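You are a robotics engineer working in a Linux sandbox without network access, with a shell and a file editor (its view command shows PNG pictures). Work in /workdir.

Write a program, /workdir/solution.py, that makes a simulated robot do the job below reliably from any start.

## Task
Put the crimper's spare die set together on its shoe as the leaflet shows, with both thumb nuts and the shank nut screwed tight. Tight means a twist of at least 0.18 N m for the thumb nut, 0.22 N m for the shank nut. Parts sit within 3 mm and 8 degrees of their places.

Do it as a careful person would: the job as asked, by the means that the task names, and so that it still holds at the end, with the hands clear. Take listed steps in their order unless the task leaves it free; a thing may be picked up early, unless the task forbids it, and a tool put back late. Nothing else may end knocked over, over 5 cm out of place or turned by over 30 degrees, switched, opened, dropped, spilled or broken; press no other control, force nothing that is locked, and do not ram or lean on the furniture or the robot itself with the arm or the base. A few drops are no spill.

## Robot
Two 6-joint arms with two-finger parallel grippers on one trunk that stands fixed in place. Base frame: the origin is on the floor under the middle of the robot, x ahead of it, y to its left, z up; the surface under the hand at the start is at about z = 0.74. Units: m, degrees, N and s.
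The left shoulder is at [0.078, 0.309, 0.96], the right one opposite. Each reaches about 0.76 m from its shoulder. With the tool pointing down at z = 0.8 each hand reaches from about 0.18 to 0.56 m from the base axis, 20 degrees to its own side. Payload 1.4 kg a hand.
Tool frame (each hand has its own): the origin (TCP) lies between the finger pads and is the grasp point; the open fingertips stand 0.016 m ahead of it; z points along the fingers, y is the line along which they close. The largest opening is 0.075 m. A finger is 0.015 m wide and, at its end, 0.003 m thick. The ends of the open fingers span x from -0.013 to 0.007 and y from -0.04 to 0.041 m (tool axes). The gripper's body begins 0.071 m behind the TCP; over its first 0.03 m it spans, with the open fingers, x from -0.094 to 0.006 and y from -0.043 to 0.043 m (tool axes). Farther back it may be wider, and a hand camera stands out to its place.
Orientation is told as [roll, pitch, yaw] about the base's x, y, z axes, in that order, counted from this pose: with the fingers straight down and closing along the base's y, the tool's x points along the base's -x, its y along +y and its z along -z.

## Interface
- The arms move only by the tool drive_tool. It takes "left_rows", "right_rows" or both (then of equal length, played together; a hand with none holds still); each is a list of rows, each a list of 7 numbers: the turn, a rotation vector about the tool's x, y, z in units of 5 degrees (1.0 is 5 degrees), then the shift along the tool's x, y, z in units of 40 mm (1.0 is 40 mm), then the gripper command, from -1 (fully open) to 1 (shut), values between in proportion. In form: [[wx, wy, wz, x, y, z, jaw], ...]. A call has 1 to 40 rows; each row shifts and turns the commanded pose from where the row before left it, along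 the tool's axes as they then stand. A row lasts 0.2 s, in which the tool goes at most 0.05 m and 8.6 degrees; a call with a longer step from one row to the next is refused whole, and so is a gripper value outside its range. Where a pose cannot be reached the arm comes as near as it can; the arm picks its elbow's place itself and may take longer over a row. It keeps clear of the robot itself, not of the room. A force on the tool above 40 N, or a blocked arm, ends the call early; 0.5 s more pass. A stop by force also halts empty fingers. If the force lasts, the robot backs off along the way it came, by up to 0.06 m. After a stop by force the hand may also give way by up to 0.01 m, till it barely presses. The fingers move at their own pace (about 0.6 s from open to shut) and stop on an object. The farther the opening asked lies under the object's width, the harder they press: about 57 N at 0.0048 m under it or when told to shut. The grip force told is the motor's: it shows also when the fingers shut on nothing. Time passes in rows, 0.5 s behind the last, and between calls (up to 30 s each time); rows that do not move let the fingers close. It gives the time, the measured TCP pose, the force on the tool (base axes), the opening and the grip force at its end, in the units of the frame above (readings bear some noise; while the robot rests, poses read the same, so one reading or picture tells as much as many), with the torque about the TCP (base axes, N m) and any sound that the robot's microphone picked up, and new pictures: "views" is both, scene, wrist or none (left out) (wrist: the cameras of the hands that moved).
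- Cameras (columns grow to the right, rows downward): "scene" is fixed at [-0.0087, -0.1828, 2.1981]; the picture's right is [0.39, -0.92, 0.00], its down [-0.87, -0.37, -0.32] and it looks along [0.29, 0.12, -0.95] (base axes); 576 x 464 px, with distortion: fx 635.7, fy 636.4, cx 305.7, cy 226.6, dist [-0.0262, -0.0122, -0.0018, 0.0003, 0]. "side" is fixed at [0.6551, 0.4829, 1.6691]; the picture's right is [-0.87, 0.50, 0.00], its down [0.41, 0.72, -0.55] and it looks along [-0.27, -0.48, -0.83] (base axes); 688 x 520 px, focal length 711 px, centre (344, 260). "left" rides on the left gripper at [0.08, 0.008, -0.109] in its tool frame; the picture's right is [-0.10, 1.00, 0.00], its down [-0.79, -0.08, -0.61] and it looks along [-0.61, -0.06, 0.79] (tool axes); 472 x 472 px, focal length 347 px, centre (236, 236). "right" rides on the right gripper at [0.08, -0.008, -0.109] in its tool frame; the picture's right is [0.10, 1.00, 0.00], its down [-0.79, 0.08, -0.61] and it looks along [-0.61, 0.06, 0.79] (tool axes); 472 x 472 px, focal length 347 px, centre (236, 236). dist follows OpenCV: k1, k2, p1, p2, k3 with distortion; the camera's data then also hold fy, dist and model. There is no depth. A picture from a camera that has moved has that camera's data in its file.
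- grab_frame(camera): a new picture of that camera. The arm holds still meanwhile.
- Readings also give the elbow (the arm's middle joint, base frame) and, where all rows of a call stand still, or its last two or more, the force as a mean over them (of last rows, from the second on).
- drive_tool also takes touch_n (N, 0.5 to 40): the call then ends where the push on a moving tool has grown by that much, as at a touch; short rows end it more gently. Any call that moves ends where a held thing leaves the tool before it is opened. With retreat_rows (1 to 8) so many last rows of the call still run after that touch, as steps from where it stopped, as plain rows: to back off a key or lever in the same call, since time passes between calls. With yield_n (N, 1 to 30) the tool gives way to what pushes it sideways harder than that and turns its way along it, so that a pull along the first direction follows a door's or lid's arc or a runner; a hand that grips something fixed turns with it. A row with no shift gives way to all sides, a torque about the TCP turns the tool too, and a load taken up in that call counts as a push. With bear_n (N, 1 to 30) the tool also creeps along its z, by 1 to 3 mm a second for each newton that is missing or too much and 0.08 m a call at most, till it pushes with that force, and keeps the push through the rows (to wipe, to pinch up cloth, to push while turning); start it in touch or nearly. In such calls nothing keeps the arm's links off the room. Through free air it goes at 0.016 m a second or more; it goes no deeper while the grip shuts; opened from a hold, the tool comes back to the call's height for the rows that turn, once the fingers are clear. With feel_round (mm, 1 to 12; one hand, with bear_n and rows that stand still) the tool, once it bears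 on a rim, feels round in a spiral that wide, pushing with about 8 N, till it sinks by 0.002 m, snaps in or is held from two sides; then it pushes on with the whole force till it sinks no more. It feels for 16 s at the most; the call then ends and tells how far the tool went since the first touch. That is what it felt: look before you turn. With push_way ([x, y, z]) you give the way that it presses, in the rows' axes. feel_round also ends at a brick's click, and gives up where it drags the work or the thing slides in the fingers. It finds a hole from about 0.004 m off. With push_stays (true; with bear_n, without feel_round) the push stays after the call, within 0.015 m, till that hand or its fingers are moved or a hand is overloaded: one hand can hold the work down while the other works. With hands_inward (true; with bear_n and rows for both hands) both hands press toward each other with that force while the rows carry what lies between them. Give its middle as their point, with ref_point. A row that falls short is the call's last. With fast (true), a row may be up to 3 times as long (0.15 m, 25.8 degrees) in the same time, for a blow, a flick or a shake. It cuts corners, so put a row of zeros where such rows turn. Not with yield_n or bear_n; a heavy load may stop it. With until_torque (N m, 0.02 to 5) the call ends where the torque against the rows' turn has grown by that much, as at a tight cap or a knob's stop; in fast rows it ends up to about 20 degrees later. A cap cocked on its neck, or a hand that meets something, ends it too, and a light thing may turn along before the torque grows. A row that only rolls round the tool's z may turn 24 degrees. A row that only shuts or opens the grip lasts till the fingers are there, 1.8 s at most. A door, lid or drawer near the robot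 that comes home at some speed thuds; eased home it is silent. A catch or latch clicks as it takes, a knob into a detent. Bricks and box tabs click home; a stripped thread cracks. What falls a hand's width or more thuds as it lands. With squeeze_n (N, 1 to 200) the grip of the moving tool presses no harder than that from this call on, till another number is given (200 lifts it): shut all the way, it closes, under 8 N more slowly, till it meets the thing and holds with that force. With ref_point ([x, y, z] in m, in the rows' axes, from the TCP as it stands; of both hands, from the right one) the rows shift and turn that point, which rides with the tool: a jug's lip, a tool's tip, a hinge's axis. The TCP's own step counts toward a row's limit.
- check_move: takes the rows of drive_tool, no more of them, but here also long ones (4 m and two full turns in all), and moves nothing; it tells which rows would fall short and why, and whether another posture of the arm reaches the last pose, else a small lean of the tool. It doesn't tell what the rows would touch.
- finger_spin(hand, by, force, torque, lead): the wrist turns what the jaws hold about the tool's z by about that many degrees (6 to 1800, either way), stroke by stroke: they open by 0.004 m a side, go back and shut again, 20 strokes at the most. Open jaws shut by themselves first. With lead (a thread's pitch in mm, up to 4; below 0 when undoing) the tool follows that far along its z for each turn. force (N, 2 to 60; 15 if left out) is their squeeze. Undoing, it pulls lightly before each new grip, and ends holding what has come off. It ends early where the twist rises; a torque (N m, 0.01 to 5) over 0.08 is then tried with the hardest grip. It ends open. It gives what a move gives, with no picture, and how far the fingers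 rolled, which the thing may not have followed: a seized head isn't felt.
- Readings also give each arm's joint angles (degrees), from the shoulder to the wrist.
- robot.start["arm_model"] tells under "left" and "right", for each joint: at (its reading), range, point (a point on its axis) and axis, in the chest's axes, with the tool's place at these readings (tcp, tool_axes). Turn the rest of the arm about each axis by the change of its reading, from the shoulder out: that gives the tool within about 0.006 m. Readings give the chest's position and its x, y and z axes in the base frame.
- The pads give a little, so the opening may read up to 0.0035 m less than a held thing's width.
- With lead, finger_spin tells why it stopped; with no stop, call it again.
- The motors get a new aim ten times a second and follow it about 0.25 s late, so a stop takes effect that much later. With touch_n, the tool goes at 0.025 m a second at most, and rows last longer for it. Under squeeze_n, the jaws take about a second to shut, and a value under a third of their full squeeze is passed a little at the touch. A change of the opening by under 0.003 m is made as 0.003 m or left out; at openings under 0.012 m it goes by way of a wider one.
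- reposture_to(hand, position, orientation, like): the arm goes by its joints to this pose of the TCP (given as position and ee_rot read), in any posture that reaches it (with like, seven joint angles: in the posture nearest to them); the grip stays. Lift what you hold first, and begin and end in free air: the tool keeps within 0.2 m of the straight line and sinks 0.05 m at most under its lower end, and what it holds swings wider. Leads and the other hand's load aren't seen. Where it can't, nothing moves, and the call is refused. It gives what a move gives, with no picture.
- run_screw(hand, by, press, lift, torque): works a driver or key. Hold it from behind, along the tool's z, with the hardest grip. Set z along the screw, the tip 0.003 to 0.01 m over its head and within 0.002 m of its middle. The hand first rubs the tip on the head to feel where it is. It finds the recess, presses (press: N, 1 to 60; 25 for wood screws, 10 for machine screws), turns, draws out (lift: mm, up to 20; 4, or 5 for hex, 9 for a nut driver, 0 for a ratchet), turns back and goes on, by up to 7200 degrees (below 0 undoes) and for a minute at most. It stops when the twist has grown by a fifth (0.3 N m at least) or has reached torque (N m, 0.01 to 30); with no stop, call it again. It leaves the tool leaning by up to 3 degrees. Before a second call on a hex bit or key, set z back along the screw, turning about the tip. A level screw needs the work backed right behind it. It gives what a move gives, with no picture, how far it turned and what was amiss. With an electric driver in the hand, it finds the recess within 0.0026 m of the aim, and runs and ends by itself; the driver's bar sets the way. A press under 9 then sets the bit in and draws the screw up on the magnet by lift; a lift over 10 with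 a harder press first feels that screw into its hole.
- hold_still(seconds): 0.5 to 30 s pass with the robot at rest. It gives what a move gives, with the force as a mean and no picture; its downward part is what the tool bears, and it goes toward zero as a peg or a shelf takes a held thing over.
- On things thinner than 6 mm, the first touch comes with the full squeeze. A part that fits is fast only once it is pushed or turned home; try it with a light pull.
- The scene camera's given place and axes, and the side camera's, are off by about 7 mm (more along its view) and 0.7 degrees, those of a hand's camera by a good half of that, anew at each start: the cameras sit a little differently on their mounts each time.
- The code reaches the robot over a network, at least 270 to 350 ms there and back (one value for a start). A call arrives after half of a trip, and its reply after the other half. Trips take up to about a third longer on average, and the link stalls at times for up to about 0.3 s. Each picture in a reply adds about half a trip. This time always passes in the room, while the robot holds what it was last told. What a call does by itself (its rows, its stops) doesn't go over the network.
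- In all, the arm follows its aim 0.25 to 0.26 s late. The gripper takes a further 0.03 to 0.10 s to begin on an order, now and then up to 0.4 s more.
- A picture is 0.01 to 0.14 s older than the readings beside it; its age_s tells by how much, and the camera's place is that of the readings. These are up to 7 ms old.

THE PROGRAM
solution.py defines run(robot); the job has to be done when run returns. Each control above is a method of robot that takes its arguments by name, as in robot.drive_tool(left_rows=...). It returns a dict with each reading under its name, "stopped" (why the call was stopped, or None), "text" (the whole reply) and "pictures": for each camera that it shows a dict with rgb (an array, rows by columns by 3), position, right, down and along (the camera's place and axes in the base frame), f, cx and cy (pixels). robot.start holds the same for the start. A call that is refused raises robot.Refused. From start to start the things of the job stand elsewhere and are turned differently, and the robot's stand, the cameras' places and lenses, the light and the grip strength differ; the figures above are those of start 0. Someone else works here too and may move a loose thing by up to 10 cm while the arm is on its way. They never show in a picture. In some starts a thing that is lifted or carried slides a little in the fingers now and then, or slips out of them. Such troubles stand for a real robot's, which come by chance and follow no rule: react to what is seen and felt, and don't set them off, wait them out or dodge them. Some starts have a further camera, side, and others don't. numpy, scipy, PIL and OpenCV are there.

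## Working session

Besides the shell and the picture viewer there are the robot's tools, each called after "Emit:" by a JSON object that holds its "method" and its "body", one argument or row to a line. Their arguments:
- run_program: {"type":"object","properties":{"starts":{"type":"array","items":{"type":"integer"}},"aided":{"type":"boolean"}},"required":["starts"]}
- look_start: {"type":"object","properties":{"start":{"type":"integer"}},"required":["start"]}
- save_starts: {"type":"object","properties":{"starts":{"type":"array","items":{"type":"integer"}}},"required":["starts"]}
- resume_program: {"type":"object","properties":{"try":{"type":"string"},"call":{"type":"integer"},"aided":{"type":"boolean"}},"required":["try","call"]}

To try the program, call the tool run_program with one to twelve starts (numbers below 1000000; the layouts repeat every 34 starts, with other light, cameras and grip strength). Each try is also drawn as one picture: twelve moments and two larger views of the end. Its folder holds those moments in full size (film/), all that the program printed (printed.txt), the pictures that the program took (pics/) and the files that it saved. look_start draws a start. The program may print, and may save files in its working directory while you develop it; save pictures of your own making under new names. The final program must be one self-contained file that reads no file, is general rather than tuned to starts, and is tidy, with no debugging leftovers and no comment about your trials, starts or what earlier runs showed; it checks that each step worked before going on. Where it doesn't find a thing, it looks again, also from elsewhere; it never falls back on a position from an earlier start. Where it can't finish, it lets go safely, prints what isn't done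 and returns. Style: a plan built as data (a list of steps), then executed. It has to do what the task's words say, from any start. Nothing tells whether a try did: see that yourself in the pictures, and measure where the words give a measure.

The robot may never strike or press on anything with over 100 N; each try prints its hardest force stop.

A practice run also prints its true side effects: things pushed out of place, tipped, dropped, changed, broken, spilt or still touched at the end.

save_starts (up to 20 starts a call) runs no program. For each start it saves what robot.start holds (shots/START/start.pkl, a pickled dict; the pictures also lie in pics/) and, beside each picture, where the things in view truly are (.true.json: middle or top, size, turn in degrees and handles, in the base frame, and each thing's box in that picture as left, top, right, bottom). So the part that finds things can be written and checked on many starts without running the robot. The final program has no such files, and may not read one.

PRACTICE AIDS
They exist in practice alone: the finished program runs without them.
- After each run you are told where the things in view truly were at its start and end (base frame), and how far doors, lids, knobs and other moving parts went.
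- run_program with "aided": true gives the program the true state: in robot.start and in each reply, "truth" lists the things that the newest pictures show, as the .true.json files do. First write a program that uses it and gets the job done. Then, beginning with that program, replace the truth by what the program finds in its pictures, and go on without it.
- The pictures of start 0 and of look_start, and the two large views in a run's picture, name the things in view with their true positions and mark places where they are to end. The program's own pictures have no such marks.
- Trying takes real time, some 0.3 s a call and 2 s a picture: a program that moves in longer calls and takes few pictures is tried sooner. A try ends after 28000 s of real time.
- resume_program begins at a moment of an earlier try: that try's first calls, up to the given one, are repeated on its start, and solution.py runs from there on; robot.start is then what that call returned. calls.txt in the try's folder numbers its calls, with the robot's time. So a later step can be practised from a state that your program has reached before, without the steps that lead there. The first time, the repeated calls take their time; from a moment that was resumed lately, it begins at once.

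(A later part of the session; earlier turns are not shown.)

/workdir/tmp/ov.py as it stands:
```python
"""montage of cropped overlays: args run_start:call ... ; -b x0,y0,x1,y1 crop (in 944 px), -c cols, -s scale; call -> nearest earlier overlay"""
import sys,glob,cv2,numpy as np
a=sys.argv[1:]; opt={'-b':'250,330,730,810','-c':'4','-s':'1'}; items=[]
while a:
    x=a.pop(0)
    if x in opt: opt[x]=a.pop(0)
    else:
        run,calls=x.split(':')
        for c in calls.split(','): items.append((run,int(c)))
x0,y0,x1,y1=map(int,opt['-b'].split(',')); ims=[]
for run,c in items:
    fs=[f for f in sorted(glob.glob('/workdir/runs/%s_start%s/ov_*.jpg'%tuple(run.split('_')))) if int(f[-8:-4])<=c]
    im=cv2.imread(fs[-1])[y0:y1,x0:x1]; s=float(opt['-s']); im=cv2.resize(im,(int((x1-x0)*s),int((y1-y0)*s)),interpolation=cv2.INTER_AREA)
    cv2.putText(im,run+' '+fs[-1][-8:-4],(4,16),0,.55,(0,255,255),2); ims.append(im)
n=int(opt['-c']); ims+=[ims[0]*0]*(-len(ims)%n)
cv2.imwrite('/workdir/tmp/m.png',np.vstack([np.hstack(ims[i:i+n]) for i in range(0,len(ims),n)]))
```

```bash
cd /workdir && cat parts/30_pictures.py; grep -h "FOUND spring" runs/0{36,37,40}_*/dev.txt | awk '{print $4}' | sort | awk '{a[NR]=$0} END{for(i=1;i<=NR;i+=int(NR/12)) printf "%s ",a[i]; print NR}'
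```

```text
# ------------------------------------------------------------------ pictures

def halve(image):
    even = image[:image.shape[0] // 2 * 2, :image.shape[1] // 2 * 2].astype(np.float32)
    return cv2.resize(even, None, fx=0.5, fy=0.5, interpolation=cv2.INTER_AREA)


@dataclass
class Match:
    """A shape fitted to a picture: its pose before the camera and what the edges tell about it."""
    T: np.ndarray
    information: np.ndarray = field(default_factory=lambda: np.zeros((6, 6)))
    pull: np.ndarray = field(default_factory=lambda: np.zeros(6))
    support: float = 0.0
    count: int = 0


class Picture:
    """One picture.  All poses here are in its camera's frame."""

    EDGE_NOISE, EDGE_BIAS = 0.7, 0.3
    MAT = np.array([-0.77, 0.06])
    TINTS = (("mat", (-0.7, 0.05)), ("grey", (-0.05, 0.06)), ("blue", (-0.45, 0.55)), ("blue", (-0.8, 0.38)),
             ("red", (0.9, 0.0)), ("wood", (0.2, -0.26)), ("yellow", (0.1, -0.62)), ("yellow", (0.3, -1.2)))

    def __init__(self, shot):
        self.rgb = shot["rgb"]
        self.image = cv2.GaussianBlur(self.rgb.astype(np.float32), (0, 0), 0.6)
        self.focal = np.array([shot["f"], shot.get("fy", shot["f"])])
        self.centre = np.array([shot["cx"], shot["cy"]]) - 0.5
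        self.distortion = np.array(shot.get("dist", np.zeros(5)), float)
        self.free = np.ones(self.rgb.shape[:2], bool)

    @cached_property
    def halved(self):
        (f, fy), (cx, cy) = self.focal / 2, (self.centre + 0.5) / 2
        picture = Picture(dict(rgb=halve(self.rgb), f=f, fy=fy, cx=cx, cy=cy, dist=self.distortion))
        picture.free = halve(self.free) > 0.9
        return picture

    def suited(self, shape, T):
        """This picture, made so coarse that the knurls or coils of a shape at T do not pass for its edges."""
        distance = max(length(apply(T, shape.corners.mean(axis=0))), 0.1)
        return self.halved.suited(shape, T) if shape.roughness * MM * self.focal[0] > 1.4 * distance else self

    @cached_property
    def tint(self):
        """How much redder and bluer than green each pixel is, less the colour cast that shows on the mat."""
        level = np.log(cv2.GaussianBlur(self.rgb.astype(np.float32), (0, 0), 0.8) + 6)
        tint = level[..., ::2] - level[..., 1:2]
        some, mat = tint[::4, ::4].reshape(-1, 2), self.MAT
        for _ in range(5):
            mat = np.median([*some[np.linalg.norm(some - mat, axis=1) < 0.25], *[self.MAT] * 200], axis=0)
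        return tint - 0.9 * (mat - self.MAT)

    @cached_property
    def colours(self):
        """A mask for each colour."""
        nearest = np.linalg.norm(self.tint[:, :, None] - np.array([tint for _, tint in self.TINTS]), axis=3).argmin(axis=2)
        names = np.array([name for name, _ in self.TINTS])
        return {name: (names == name)[nearest] for name in set(names)}

    def _distorted(self, flat):
        k1, k2, p1, p2, k3 = self.distortion
        x, y = flat[..., 0], flat[..., 1]
        r = np.minimum(x * x + y * y, 1)
        gain = 1 + r * (k1 + r * (k2 + r * k3))
        return np.stack([x * gain + 2 * p1 * x * y + p2 * (r + 2 * x * x),
                         y * gain + 2 * p2 * x * y + p1 * (r + 2 * y * y)], axis=-1)

    def project(self, points):
        flat = points[..., :2] / np.maximum(points[..., 2:], 0.005)
        return (self._distorted(flat) if self.distortion.any() else flat) * self.focal + self.centre

    def ray(self, pixel):
        flat = (np.asarray(pixel) - self.centre) / self.focal
        return np.r_[2 * flat - self._distorted(flat), 1]

    def shows(self, pixels, border=3):
        rows, columns = self.free.shape
        u, v = np.round(pixels).astype(int).T
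        inside = (u >= border) & (u < columns - border) & (v >= border) & (v < rows - border)
        return inside & self.free[np.clip(v, 0, rows - 1), np.clip(u, 0, columns - 1)]

    def silhouette(self, shape, T, grown=0):
        mask = np.zeros(self.free.shape, np.uint8)
        for solid in shape.solids:
            corners = apply(T, solid.corners)
            if corners[:, 2].max() > 0.02:
                pixels = np.clip(self.project(corners), -4000, 4000)
                cv2.fillConvexPoly(mask, cv2.convexHull(np.round(pixels * 4).astype(np.int32)), 1, shift=2)
        if grown:
            disc = cv2.getStructuringElement(cv2.MORPH_ELLIPSE, (2 * abs(grown) + 1,) * 2)
            mask = cv2.dilate(mask, disc) if grown > 0 else cv2.erode(mask, disc)
        return mask > 0

    def _traced(self, outline, T):
        """Places, pixels and pixel normals of an outline's points, and which of them can be used."""
        points = apply(T, outline[:, :3])
        pixels = self.project(points)
        along = self.project(points + outline[:, 3:6] @ T[:3, :3].T * 1e-4) - pixels
        size = np.linalg.norm(along, axis=1) + 1e-12
        usable = self.shows(pixels) & (points[:, 2] > 0.02) & (size * points[:, 2] > 0.25e-4 * self.focal[0])
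        return points, pixels, np.c_[-along[:, 1], along[:, 0]] / size[:, None], usable

    def visible(self, shape, T, others=()):
        outline = shape.outline(invert(T)[:3, 3])
        outline = outline[self._traced(outline, T)[3]]
        for other, U in others:
            back = invert(U)
            outline = outline[~other.hides(back[:3, 3], apply(back @ T, outline[:, :3]), -0.3 * MM)]
        return outline

    def drawn(self, shape, T):
        """The pixels along a shape's edges."""
        outline, mask = self.visible(shape, T), np.zeros(self.free.shape, np.uint8)
        ends = outline[:, None, :3] + outline[:, None, 3:6] * [[-0.5], [0.5]] * shape.spacing * MM
        cv2.polylines(mask, list(np.round(self.project(apply(T, ends))).astype(np.int32)), False, 1, 3)
        return mask > 0

    def framed(self, shape, T):
        """The share of a shape's outline that is neither outside the picture nor behind the fingers."""
        points = apply(T, shape.outline(invert(T)[:3, 3])[:, :3])
        return np.mean(self.shows(self.project(points)) & (points[:, 2] > 0.02)) if len(points) else 0.0

    def _nearest_edges(self, pixels, normals, blur):
        """Distance along each normal to the likeliest edge, and how clear and how parallel that edge is."""
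        offsets = np.arange(-int(2 * blur + 2), int(2 * blur + 2) + 0.1, 0.5)
        lines = pixels[:, None] + offsets[:, None] * normals[:, None]
        along = 1.2 * np.c_[normals[:, 1], -normals[:, 0]][:, None]
        left, middle, right = (cv2.remap(self.image, (lines + k * along).astype(np.float32), None, cv2.INTER_CUBIC,
                                         borderMode=cv2.BORDER_REPLICATE) for k in (-1, 0, 1))
        profile = (left + middle + right) / 3
        slope = np.linalg.norm(profile[:, 2:] - profile[:, :-2], axis=2)
        before, here, after = slope[:, :-2], slope[:, 1:-1], slope[:, 2:]
        worth = ((here >= before) & (here > after)) * here / (here + 12) * np.exp(-0.5 * (offsets[2:-2] / blur) ** 2)
        best = np.arange(len(pixels)), worth.argmax(axis=1)
        a, b, c = before[best], here[best], after[best]
        fraction = np.clip(0.25 * (a - c) / np.minimum(a - 2 * b + c, -1e-6), -0.25, 0.25)
        grain = 6 + 0.15 * profile[:, 2:-2][best].mean(axis=1)
        askew = 0.5 * ((left - right)[:, 2:-2][best] ** 2).sum(axis=1)
        return offsets[2:-2][best[1]] + fraction, (worth[best] > 0) * b * b / (b * b + grain + askew)

    def fit(self, shape, expected, covariance, others=(), start=None, blurs=(3, 2, 2, 1.2, 1, 1)):
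        """Pull the shape onto the picture's edges, held back by what was expected."""
        T = expected if start is None else start
        stiffness = np.linalg.inv(covariance + spread(0.01, 0.01))
        for turn, blur in enumerate(blurs):
            if turn % 3 == 0:
                outline = self.visible(shape, T, others)
                if len(outline) < 10:
                    return Match(T)
                members = outline[:, 6, None] == np.unique(outline[:, 6])
            points, pixels, normals, usable = self._traced(outline, T)
            offsets, trust = self._nearest_edges(pixels, normals, blur)
            scaled = normals * self.focal
            push = np.c_[scaled, -(scaled * points[:, :2]).sum(axis=1) / points[:, 2]] / points[:, 2:]
            J = np.c_[push, np.cross(points - T[:3, 3], push), offsets]
            back, step = stiffness @ gap(expected, T), np.zeros(6)
            for _ in range(3):
                misses = offsets - J[:, :6] @ step
                weights = trust * usable / (1 + (misses / (0.6 * blur)) ** 2) ** 2 / self.EDGE_NOISE ** 2
                weighted = J * weights[:, None]
                shared = members.T @ weighted
                normal = J.T @ weighted - shared.T @ (shared / (weights @ members + self.EDGE_BIAS ** -2)[:, None])
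                step = np.linalg.solve(normal[:6, :6] + stiffness, normal[:6, 6] + back)
            T = nudge(T, step)
        support = np.mean(trust * np.exp(-0.5 * ((offsets - J[:, :6] @ step) / 0.7) ** 2)) / shape.clarity
        return Match(T, normal[:6, :6], normal[:6, 6] - normal[:6, :6] @ step, support, len(outline))

    @cached_property
    def edge_maps(self):
        """For eight directions, how clearly each pixel lies on an edge across that direction."""
        gx, gy = (cv2.Sobel(self.image, -1, *order) / 8 for order in ((1, 0), (0, 1)))
        xx, xy, yy = (gx * gx).sum(axis=2), (gx * gy).sum(axis=2), (gy * gy).sum(axis=2)
        power = xx + yy + 1e-6
        strength = np.sqrt(power) / (np.sqrt(power) + 6) * self.free
        maps = []
        for angle in np.arange(8) * np.pi / 8:
            c, s = np.cos(angle), np.sin(angle)
            share = (c * c * xx + 2 * c * s * xy + s * s * yy) / power
            maps.append(cv2.GaussianBlur((strength * (share ** 4 - 0.25)).astype(np.float32), (0, 0), 1.3))
        return maps

    def slide(self, shape, T, reach, others=(), reward=None):
        """Slide the shape over the picture by up to reach pixels; gives the best agreement and its pose.

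        Its edges count, and if reward is given, also what that map holds for the pixels it covers.
        """
        outline = self.visible(shape, T, others)
        if len(outline) < 10:
            return 0.0, T
        points, pixels, normals, _ = self._traced(outline, T)
        directions = np.round(np.arctan2(normals[:, 1], normals[:, 0]) * 8 / np.pi) % 8
        marks = list(dict.fromkeys(map(tuple, np.c_[np.round(pixels) - reach, directions].astype(int).tolist())))
        some, size = marks[::1 + len(marks) // 120], 2 * reach + 1
        total = np.zeros((size, size), np.float32)
        for u, v, direction in some:
            patch = self.edge_maps[direction][max(v, 0):v + size, max(u, 0):u + size]
            total[max(-v, 0):, max(-u, 0):][:patch.shape[0], :patch.shape[1]] += patch
        total *= len(marks) ** 0.5 / len(some)
        cover = self.silhouette(shape, T).astype(np.uint8) if reward is not None else None
        if cover is not None and cover.any():
            u, v, width, height = cv2.boundingRect(cover)
            total += cv2.matchTemplate(np.pad(reward, reach)[v:v + height + 2 * reach, u:u + width + 2 * reach],
                                       cover[v:v + height, u:u + width].astype(np.float32), cv2.TM_CCORR)
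        moved = np.array(np.unravel_index(total.argmax(), total.shape))[::-1] - reach
        old = points.mean(axis=0)
        new = old + np.r_[moved / self.focal * old[2], 0]
        return total.max(), pose(rotation(np.cross(old, new) / length(old) / length(new))) @ T

    def locate(self, shape, expected, covariance, others=()):
        """Fit the shape, trying it in many poses first where it is only roughly known."""
        distance = max(expected[2, 3], 0.08)
        reach = 3 * np.sqrt(np.linalg.eigvalsh(covariance[:2, :2])[-1]) * self.focal[0] / distance
        size = np.abs(shape.samples[:, :3]).max() * self.focal[0] / distance
        warp = size * (np.sqrt(np.trace(covariance[3:, 3:])) + np.sqrt(covariance[2, 2]) / distance)
        starts = [expected]
        if reach > 4 or warp > 3:
            steps = CHANCE.multivariate_normal(np.zeros(6), covariance, int(min(40, 2 * warp)))
            steps[:, :2] = steps[:, 2:3] * expected[:2, 3] / distance
            tried = [self.slide(shape, nudge(expected, step), int(min(reach + 2, 100)), others)
                     for step in [np.zeros(6), *steps]]
            starts += [T for _, T in sorted(tried, key=lambda entry: -entry[0])[:3]]
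        matches = [self.fit(shape, expected, covariance, others, start) for start in starts]
        return max(matches, key=lambda match: match.support * match.count ** 0.5)
0.51/0.67 0.64/0.64 0.66/0.66 0.67/0.67 0.68/0.72 0.70/0.70 0.71/0.72 0.73/0.73 0.75/0.75 0.76/0.76 0.77/0.77 0.78/0.78 0.80/0.80 74
```

```bash
cd /workdir && cat tmp/fb.py; cat tmp/lf.py | head -30; cat parts/55_terrain.py parts/75_routes.py
```

```text
"""replay the fallback lookouts of a run"""
import os; os.environ['OMP_NUM_THREADS']=os.environ['OPENBLAS_NUM_THREADS']='1'
import sys; sys.path.insert(0,'/workdir/src')
from harness import *
cv2.setNumThreads(1)
from multiprocessing import Pool
def load(f):
    d=json.load(open(f[:-4]+'.json')); d['rgb']=cv2.imread(f)[...,::-1].copy(); return d
def log(d):
    out=[]; f=open(d+'/log.pkl','rb')
    try:
        while True: out.append(pickle.load(f))
    except EOFError: return out
def job(a):
    d,only=a
    L=log(d); r=R(); r.start=dict(L[0][2],pictures={c:load(d+'/pics/000_%s.png'%c) for c in('scene','left','right')})
    w=World(r); pics=[f for f in sorted(glob.glob(d+'/pics/*.png')) if '/000_' not in f and 'scene' not in f]; k=0; out=[]
    for name,kw,reply in L[1:]:
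        if name=='grab_frame' and kw['camera']!='scene':
            arm=next(a for a in w.arms if a.side==kw['camera']); f=pics[k]; k+=1
            if k-1!=only: continue
            r.grab_frame=lambda camera: {'pictures':{camera:load(f)}}
            fi=Finder(w,arm.picture(),arm.camera); found=[]
            core.dev_find=lambda fi,find,thing,trust: found.append('%s %.2f/%.2f'%(find.kind.name,find.trust,find.match.support))
            t=time.time(); fi.discover([SHOE],.6)
            if w.shoe.known: fi.discover_leaflet(); fi.discover_large()
            Lf=w.things[1]
            s='%s %d cal %d %.0fs '%(d[-8:],only,arm.calibrated,time.time()-t)+', '.join(found)
            if w.shoe.known: s+=' shoe %s'%np.round(w.shoe.pose[:3,3],3)
            if Lf.known: s+=' leaflet rel %s yaw %.0f'%(np.round(Lf.T[:2,3]*1000),np.degrees(np.arctan2(Lf.T[1,0],Lf.T[0,0])))
            return s
        elif name!='grab_frame':
            for arm in w.arms: arm.note(reply)
if __name__=='__main__':
    jobs=[(d,k) for run in sys.argv[1:] for d in sorted(glob.glob('/workdir/runs/%s_start*'%run)) for k in range(4)]
    with Pool(2) as P:
        for s in P.map(job,jobs,1): print(s)
import os; os.environ['OMP_NUM_THREADS']=os.environ['OPENBLAS_NUM_THREADS']='1'
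import sys; sys.path.insert(0,'/workdir/src')
from harness import *
cv2.setNumThreads(1)
from multiprocessing import Pool
def load(f):
    d=json.load(open(f[:-4]+'.json')); d['rgb']=cv2.imread(f)[...,::-1].copy(); return d
def scenes():
    seen={}
    for d in sorted(glob.glob('/workdir/runs/0[23]*_start*')+glob.glob('/workdir/runs/019*_start*')+glob.glob('/workdir/runs/0[4-9]*_start*')):
        fs=[f for f in sorted(glob.glob(d+'/pics/00*_scene.png')) if '/000_' not in f]
        if fs: seen[int(d.split('start')[1])]=fs[0]
    return sorted(seen.items())
def job(a):
    i,f=a; sh=load(f); p=Picture(sh); w=world(i); w.filter.attach(w.scene,None,axes_pose(sh),spread(9,.7))
    fi=Finder(w,p,w.scene); log=[]; core.dev_find=lambda fi,find,thing,trust: log.append((find.kind.name,find.trust,bool(thing)))
    t=time.time(); fi.discover([SHOE],.6); out=''
    if w.shoe.known:
        fi.discover_leaflet(); fi.discover_large()
        L=w.things[1]
        if L.known: out='leaflet rel %s yaw %.0f'%(np.round(L.T[:2,3]*1000),np.degrees(np.arctan2(L.T[1,0],L.T[0,0])))
    best={}
    for n,tr,th in log: best[n]=max(best.get(n,0),tr)
    return '%3d %2d %.0fs '%(i,i%34,time.time()-t)+' '.join('%s %.2f'%(n.split()[-1][:4],v) for n,v in best.items())+' '+out+' MISSING '+','.join(t.kind.name for t in w.things[:7] if not t.known)
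if __name__=='__main__':
    with Pool(2) as P:
        for r in P.map(job,sorted(scenes(),key=lambda a:a[0]%34),1): print(r)


# ------------------------------------------------------------------ obstacles

def hand_points():
    """Points on the hand, as three sets: one finger at no opening, the rest of the hand, and a unit ball."""
    outside = [(-7, 3, 16), (7, 3, 16), (-14, 4, 8), (7, 4, 8), (-29, 6, -10), (7, 7, -10),
               (-50, 10, -32), (8, 16, -32), (-94, 14, -57), (9, 34, -57)]
    tip, root = ([(x, y, z) for x, thick, z in corners for y in (0, thick)] for corners in (outside[:6], outside[4:]))
    camera = [(x, y, z) for x, z in ((89, -100), (102, -121), (84, -136), (66, -114)) for y in (-23, 23)]
    body = (Shape(1).block((-98, 12), (-46, 46), (-100, -55)).round_solid(((36, -200), (36, -100)), -44)
            .solid(camera).block((-20, 70), (-12, 12), (-135, -113)))
    ball = np.array([p for p in itertools.product((-1, 0, 1), repeat=3) if any(p)], float)
    return (np.vstack([Solid(tip).skin(4), Solid(root).skin(9)]), body.skin(16),
            ball / np.linalg.norm(ball, axis=1, keepdims=True))


FINGERTIP = 16
FINGER, HAND_BODY, BALL = hand_points()


def hand_at(opening):
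    finger = FINGER + Y * opening / 2
    return np.vstack([finger, finger * (1, -1, 1), HAND_BODY])


OPEN_HAND = hand_at(Arm.OPEN)


class Terrain:
    """The height of everything on the table, mapped again with each of several margins around it."""

    CORNER, CELLS = np.array([0.0, -0.85]), (1050, 1700)
    MARGINS = (2, 3, 5, 8, 12, 20, 32)
    DECK_EDGE, DECK_GUARD, DECK_TOP = 0.15, 0.172, 0.885

    def __init__(self, things):
        heights = np.full(self.CELLS, TABLE, np.float32)
        heights[:int(self.DECK_EDGE / MM)] = self.DECK_TOP
        for thing in things:
            for solid in thing.shape.solids:
                self._draw(heights, solid, thing.pose)
        self.maps = []
        for grown in range(1, self.MARGINS[-1] + 1):
            brush = cv2.getStructuringElement(cv2.MORPH_CROSS if grown % 2 else cv2.MORPH_RECT, (3, 3))
            heights = cv2.dilate(heights, brush)
            if grown in self.MARGINS:
                self.maps.append(heights)

    def _draw(self, heights, solid, T):
        cells = np.round((apply(T, solid.corners)[:, :2] - self.CORNER) / MM).astype(np.int32)
        low, high = np.maximum(cells.min(axis=0), 0), np.minimum(cells.max(axis=0) + 1, self.CELLS)
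        if (high <= low).any():
            return
        mask = np.zeros(high - low, np.uint8)
        cv2.fillConvexPoly(mask, cv2.convexHull(np.ascontiguousarray((cells - low)[:, ::-1], np.int32)), 1)
        x, y = (np.mgrid[low[0]:high[0], low[1]:high[1]].T * MM + self.CORNER).T
        top = np.full(x.shape, apply(T, solid.corners)[:, 2].max())
        for a, b, c, d in solid.planes @ invert(T):
            if c > 0.3:
                top = np.minimum(top, -(a * x + b * y + d) / c)
        window = heights[low[0]:high[0], low[1]:high[1]]
        window[:] = np.maximum(window, top * mask)

    def _cells(self, points):
        return tuple(np.clip(np.round((points[:, :2] - self.CORNER) / MM), 0, np.array(self.CELLS) - 1).astype(int).T)

    def height(self, points, margin):
        """The highest ground within margin mm of each point."""
        return self.maps[self.MARGINS.index(margin)][self._cells(points)]

    def clearance(self, points):
        """The widest margin (mm) that all these points keep."""
        rows, columns = self._cells(points)
        z = points[:, 2]
        for margin, heights in zip(self.MARGINS[::-1], self.maps[::-1]):
            near = z < heights[rows, columns] + margin * MM
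            if not near.any():
                return margin
            rows, columns, z = rows[near], columns[near], z[near]
        return 0

    def guarded(self, arm, q):
        """Whether the robot, going by its own readings, would keep the hand from coming so near to its deck."""
        x, _, z = apply(forward(arm.side, arm.joints.reading_for(q)), OPEN_HAND).T
        return ((x < self.DECK_GUARD) & (z < self.DECK_TOP)).any()

    def room(self, arm, q, points, floor=0.0):
        """The clearance of an arm at q whose hand, with its load, is made of points and is to stay above floor."""
        T, joints, _ = chain(arm.side, q)
        if (points @ T[2, :3]).min() + T[2, 3] < floor or T[0, 3] < 0.4 and self.guarded(arm, q):
            return 0
        centres = [joints[4], joints[3], 0.7 * joints[3] + 0.3 * joints[2], 0.4 * joints[3] + 0.6 * joints[2]]
        return self.clearance(np.vstack([apply(T, points)] + [centre + 0.045 * BALL for centre in centres]))


# ------------------------------------------------------------------ getting about

def load_points(arm):
    """The hand as it is now, with what it holds."""
    points = hand_at(max(arm.opening, arm.width))
    return np.vstack([points, apply(arm.held.T, arm.held.shape.points)]) if arm.held else points


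def route(arm, terrain, goal, margin, floor):
    """Joint angles that lead the arm to goal: straight up out of the things, across, and straight down."""
    points = load_points(arm)

    def room(q):
        return terrain.room(arm, q, points, floor)

    def climb(q):
        steps, start = [q], forward(arm.side, q)
        while room(steps[-1]) < margin and len(steps) < 10:
            higher = arm.solve(raised(start, 15 * len(steps)))
            if higher is None:
                break
            steps.append(higher)
        return steps

    def least_room(a, b):
        return min(room(q) for q in np.linspace(a, b, int(max(abs(b - a)) / (2 * DEG)) + 2))

    up, down = climb(arm.wanted), climb(goal)[::-1]
    a, b = up[-1], down[0]
    needed = min(margin * 0.6, room(a), room(b))
    detours = np.random.default_rng(0).normal(size=(150, 6)) * (12, 15, 15, 15, 0, 0) * DEG
    vias = [a + share * (b - a) + detour - np.array([0, 8, 0, 0, 0, 0]) * DEG
            for share, detour in zip(itertools.cycle((0.2, 0.5, 0.8)), detours)]
    vias = [via for via in vias if arm.solve(forward(arm.side, via)) is not None]
    if least_room(a, b) >= needed:
        return up[1:] + down
    for via in sorted(vias, key=lambda via: length((via - a)[:4]) + length((via - b)[:4])):
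        if room(via) >= needed and least_room(a, via) >= needed and least_room(via, b) >= needed:
            return up[1:] + [via] + down
    raise Trouble(f"no free way for the {arm.side} arm")


def viewpoint(terrain, target, arms, distances, margin, floor, avoid):
    """An arm and its joint angles from which its camera sees target well, unlike from the poses in avoid."""
    sight = np.array([-np.sin(19 * DEG), 0, np.cos(19 * DEG)])
    options = []
    for arm in arms:
        for turn, tilt, distance in itertools.product(range(-90, 91, 30), range(-15, 46, 10), distances):
            R = tool_axes(arm.bearing(target) + turn, tilt)
            T = pose(R, target - R @ (arm.camera.T[:3, 3] + distance * sight))
            q = arm.solve(T, 3)
            if q is not None:
                alike = sum(max(0.0, 1 - length(gap(T, U)[3:]) / (50 * DEG)) for U in avoid)
                cost = (tilt / 35) ** 2 + (turn / 90) ** 2 + 12 * distance + 0.3 * length(q - arm.wanted) + 4 * alike
                options.append((cost, arm, q, apply(T, arm.camera.T[:3, 3])))
    for _, arm, q, eye in sorted(options, key=lambda option: option[0]):
        line = np.linspace(target, eye, 60)
        line = line[np.linalg.norm(line - target, axis=1) > 0.035]
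        if terrain.room(arm, q, OPEN_HAND, floor) >= margin and terrain.clearance(line) >= 3:
            return arm, q
    raise Trouble("no place to look from")
```

```bash
cd /workdir && grep -h "slipped\|left the" runs/0{2,3}?_*/printed.txt runs/040_*/printed.txt runs/043_*/printed.txt 2>/dev/null | sed 's/^\[[0-9]*\] //' | cut -d: -f1 | awk '{print $1,$2}' | sort | uniq -c | sort -rn; grep -h -o "DROP [a-z]* [a-z]*" runs/04[1-4]_*/dev.txt | sort | uniq -c; grep -n "def backed" -A6 parts/10_geometry.py; grep -n "def tool_axes" -A8 parts/*.py; cat parts/50_arm.py
```

```text
      8 thumb nut
      7 clamp on
      4 spring over
      4 punch plate
      4 die block
      2 shank nut
      1 punch through
      1 making room
      1 Stopped, because
     25 DROP clamp 
     14 DROP die block
     25 DROP pillar 
      6 DROP punch 
     10 DROP punch plate
      8 DROP shank nut
     19 DROP spring 
     12 DROP stop pin
     29 DROP thumb nut
114:def backed(T, mm):
115-    """The tool drawn back from a part: upward, but along the faces between its fingers."""
116-    way = Z - T[2, 1] * T[:3, 1]
117-    return shifted(*way / length(way) * mm * MM) @ T
118-
119-
120-def tool_axes(heading, tilt):
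parts/10_geometry.py:120:def tool_axes(heading, tilt):
parts/10_geometry.py-121-    """The tool facing along heading, with its fingers swung forward by tilt (degrees)."""
parts/10_geometry.py-122-    return rotation(Z * heading * DEG) @ rotation(-Y * tilt * DEG) @ FINGERS_DOWN
parts/10_geometry.py-123-
parts/10_geometry.py-124-
parts/10_geometry.py-125-def chain(side, q):
parts/10_geometry.py-126-    """The tool's pose, and a point on and the direction of each joint's axis."""
parts/10_geometry.py-127-    swing = rotation(Z * q[0])
parts/10_geometry.py-128-    slopes = np.cumsum([q[1], q[2] - ELBOW_KINK, q[3] + ELBOW_KINK])


# ------------------------------------------------------------------ arms

def axes_pose(shot):
    u, _, vt = np.linalg.svd(np.c_[shot["right"], shot["down"], shot["along"]])
    return pose(u @ vt, shot["position"])


def read_pose(reply, side):
    R = Rotation.from_euler("xyz", reply[side + "_ee_rot"], degrees=True).as_matrix() @ FINGERS_DOWN
    return pose(R, reply[side + "_position"])


class Arm:
    """Drives one arm along paths of true joint angles.

    Its joints are springs with friction, so the commanded pose leads the wanted one by what friction,
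    the load and any push take up, and by a trim for what the arm was last found to be off.
    """

    OPEN = 0.075
    FRICTION = np.array([0.23, 0.7, 0.42, 0.35, 0.36, 0.36]) * DEG
    STIFFNESS = np.array([80, 80, 80, 10, 10, 10.0])
    NIMBLE = np.array([0, 0, 0, 1, 1, 0])

    def __init__(self, robot, side, filter, pair):
        self.robot, self.side, self.filter, self.pair = robot, side, filter, pair
        self.reply, self.held, self.pinch, self.calibrated = robot.start, None, None, False
        self.opening, self.width = self.OPEN, robot.start[side + "_width"]
        self.joints = filter.add(Joints(side, inverse(side, read_pose(self.reply, side))), Joints.PRIOR)
        self.camera = filter.add(Frame())
        mount = invert(read_pose(self.reply, side)) @ axes_pose(robot.start["pictures"][side])
        filter.attach(self.camera, self.joints, mount, recast(spread((3, 3, 7), 0.3), mount[:3, :3]))
        self._start_afresh()

    def _start_afresh(self):
        self.command, self.sure = read_pose(self.reply, self.side), False
        self.goal, self.lead, self.trim = self.joints.reading, np.zeros(6), np.zeros(6)

    def make_sure(self):
        """Set the commanded pose outright, so that it is known again."""
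        if not self.sure:
            angles = Rotation.from_matrix(self.command[:3, :3] @ FINGERS_DOWN).as_euler("xyz", degrees=True)
            self.note(self.robot.reposture_to(hand=self.side, position=self.command[:3, 3].tolist(),
                                              orientation=angles.tolist()))
            self.sure = True

    @property
    def pose(self):
        return self.joints.pose

    @property
    def wanted(self):
        return self.joints.true(self.goal, self.joints.heading)

    @property
    def gripping(self):
        return self.width / MM > self.pinch.width - 4.5

    def bearing(self, point):
        return np.arctan2(*(point - ARM_BASE[self.side])[1::-1]) / DEG

    def solve(self, T, margin=1.0):
        """True joint angles for the tool at T, or None if that is not within reach by margin degrees."""
        q = inverse(self.side, T)
        if q is not None:
            reading = self.joints.reading_for(q)
            if (np.minimum(reading - JOINT_LOW, JOINT_HIGH - reading) > margin * DEG).all():
                return q
        return None

    def reach(self, T):
        q = self.solve(T)
        if q is None:
            raise Trouble(f"the {self.side} arm does not reach")
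        return q

    def _rows_to(self, reading, push, twist):
        """Rows that hold the arm at reading, pressing down by push (N) and turning left by twist (N m)."""
        T, points, axes = chain(self.side, reading)
        weight = self.held.kind.weight if self.held else 0.0
        torques = np.cross(axes, T[:3, 3] - points)[:, 2] * (weight - push) + axes[:, 2] * twist
        q = reading + self.FRICTION * self.lead + self.trim + torques / self.STIFFNESS
        step = gap(forward(self.side, np.clip(q, JOINT_LOW, JOINT_HIGH)), self.command)
        count = int(max(length(step[:3]) / 0.048, length(step[3:]) / (8.3 * DEG))) + 1
        self.goal = reading
        return [self._row(step / count) for _ in range(count)]

    def _row(self, step):
        """The row for a step of the commanded pose, rounded as the robot rounds it."""
        back = self.command[:3, :3].T
        turn, shift = np.round(back @ step[3:] / DEG, 2), np.round(back @ step[:3] / MM, 1)
        self.command = self.command @ pose(rotation(turn * DEG), shift * MM)
        return [*(turn / 5).tolist(), *(shift / 40).tolist(), float(1 - 2 * self.opening / self.OPEN)]

    def rows(self, path, pace=1.0, push=0.0, twist=0.0):
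        """Rows through the joint angles of path; at pace 1 the tool goes about 0.2 m a second."""
        rows = []
        for end in path:
            start = self.wanted
            step = gap(forward(self.side, end), forward(self.side, start))
            size = max(length(step[:3]) / 0.04, length(step[3:]) / (7 * DEG), max(abs(end - start)) / (8 * DEG))
            moving = abs(end - start) > 0.06 * DEG
            self.lead[moving] = self.joints.heading[moving] = np.sign(end - start)[moving]
            for q in np.linspace(start, end, int(size / pace) + 2)[1:]:
                rows += self._rows_to(self.joints.reading_for(q, self.joints.heading), push, twist)
        return rows

    def pause(self, count=1):
        return [self._row(np.zeros(6))] * count

    def fingers(self, opening):
        self.opening = min(opening, self.OPEN)
        return self.pause()

    def relax(self):
        """Rows that stop any push and leave the arm where it is."""
        self.lead, self.trim = np.zeros(6), np.zeros(6)
        return self._rows_to(self.joints.reading, self.held.kind.weight if self.held else 0.0, 0.0)

    def attempt(self, rows, **options):
        """Play rows; gives the reason if they were cut short, which resets the commanded poses of both arms."""
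        for first in range(0, len(rows), 40):
            self.note(self.robot.drive_tool(**{self.side + "_rows": rows[first:first + 40]}, views="none", **options))
            if self.reply["stopped"] or any("out of reach" in key for key in self.reply):
                for arm in self.pair:
                    arm.note(self.reply)
                    arm._start_afresh()
                return self.reply["stopped"] or "out of reach"
        return None

    def drive(self, rows, **options):
        reason = self.attempt(rows, **options)
        if reason:
            raise Trouble(f"the {self.side} arm stopped: {reason}")

    def note(self, reply):
        self.reply, self.width = reply, reply[self.side + "_width"]
        reading = inverse(self.side, read_pose(reply, self.side))
        self.filter.moved(self.joints, self.joints.reading if reading is None else reading)

    def move(self, path, pace=1.0, learn=0.0):
        """Go through free air, and add the share learn of what the arm is then off to the trim."""
        self.drive(self.rows(path, pace) + self.pause())
        self.trim = np.clip(self.trim + learn * (self.goal - self.joints.reading), -2.5 * DEG, 2.5 * DEG)

    @property
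    def tip(self):
        """The point that is steered, in the tool's frame: the foot of what is held, or else the TCP."""
        return self.held.T[:3, 3] if self.held else np.zeros(3)

    def inch(self, shift):
        """Shift the tip a little on the level, by the joints that stick least."""
        T, points, axes = chain(self.side, self.joints.q)
        levers = np.cross(axes, apply(T, self.tip) - points)[:, :2].T
        step = self.NIMBLE * (np.linalg.pinv(levers * self.NIMBLE) @ shift)
        turning = (step * self.lead <= 0) & (abs(step) > 0.05 * DEG)
        self.trim = np.where(turning, self.joints.reading + step - self.goal, self.trim + 0.8 * step)
        self.lead[turning] = self.joints.heading[turning] = np.sign(step)[turning]
        self.drive(self._rows_to(self.goal, 0.0, 0.0) + self.pause())

    def picture(self):
        """A picture with the fingers masked; the first ones tell how the camera sits on the hand."""
        picture = Picture(self.robot.grab_frame(camera=self.side)["pictures"][self.side])
        if not self.calibrated:
            match = picture.locate(fingers_shape(self.width), *self.filter.expect(self.joints, self.camera))
            self.calibrated = match.support > 0.68
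            if self.calibrated:
                self.filter.update(self.joints, self.camera, match)
        picture.free = ~picture.silhouette(fingers_shape(self.width), invert(self.camera.T), 2)
        return picture
```

```bash
cd /workdir && python tmp/zoom.py "stop pin" 0.447,-0.03,0.771 044_356:479,481,483,490 0.431,0.147,0.831 044_361:645 ; cp tmp/m.png tmp/m1.png; python tmp/ov.py 044_352:796,862 044_355:744,786 044_357:521,560 -b 0,0,944,944 -c 3 -s 0.5
```

```text
(no output)
```

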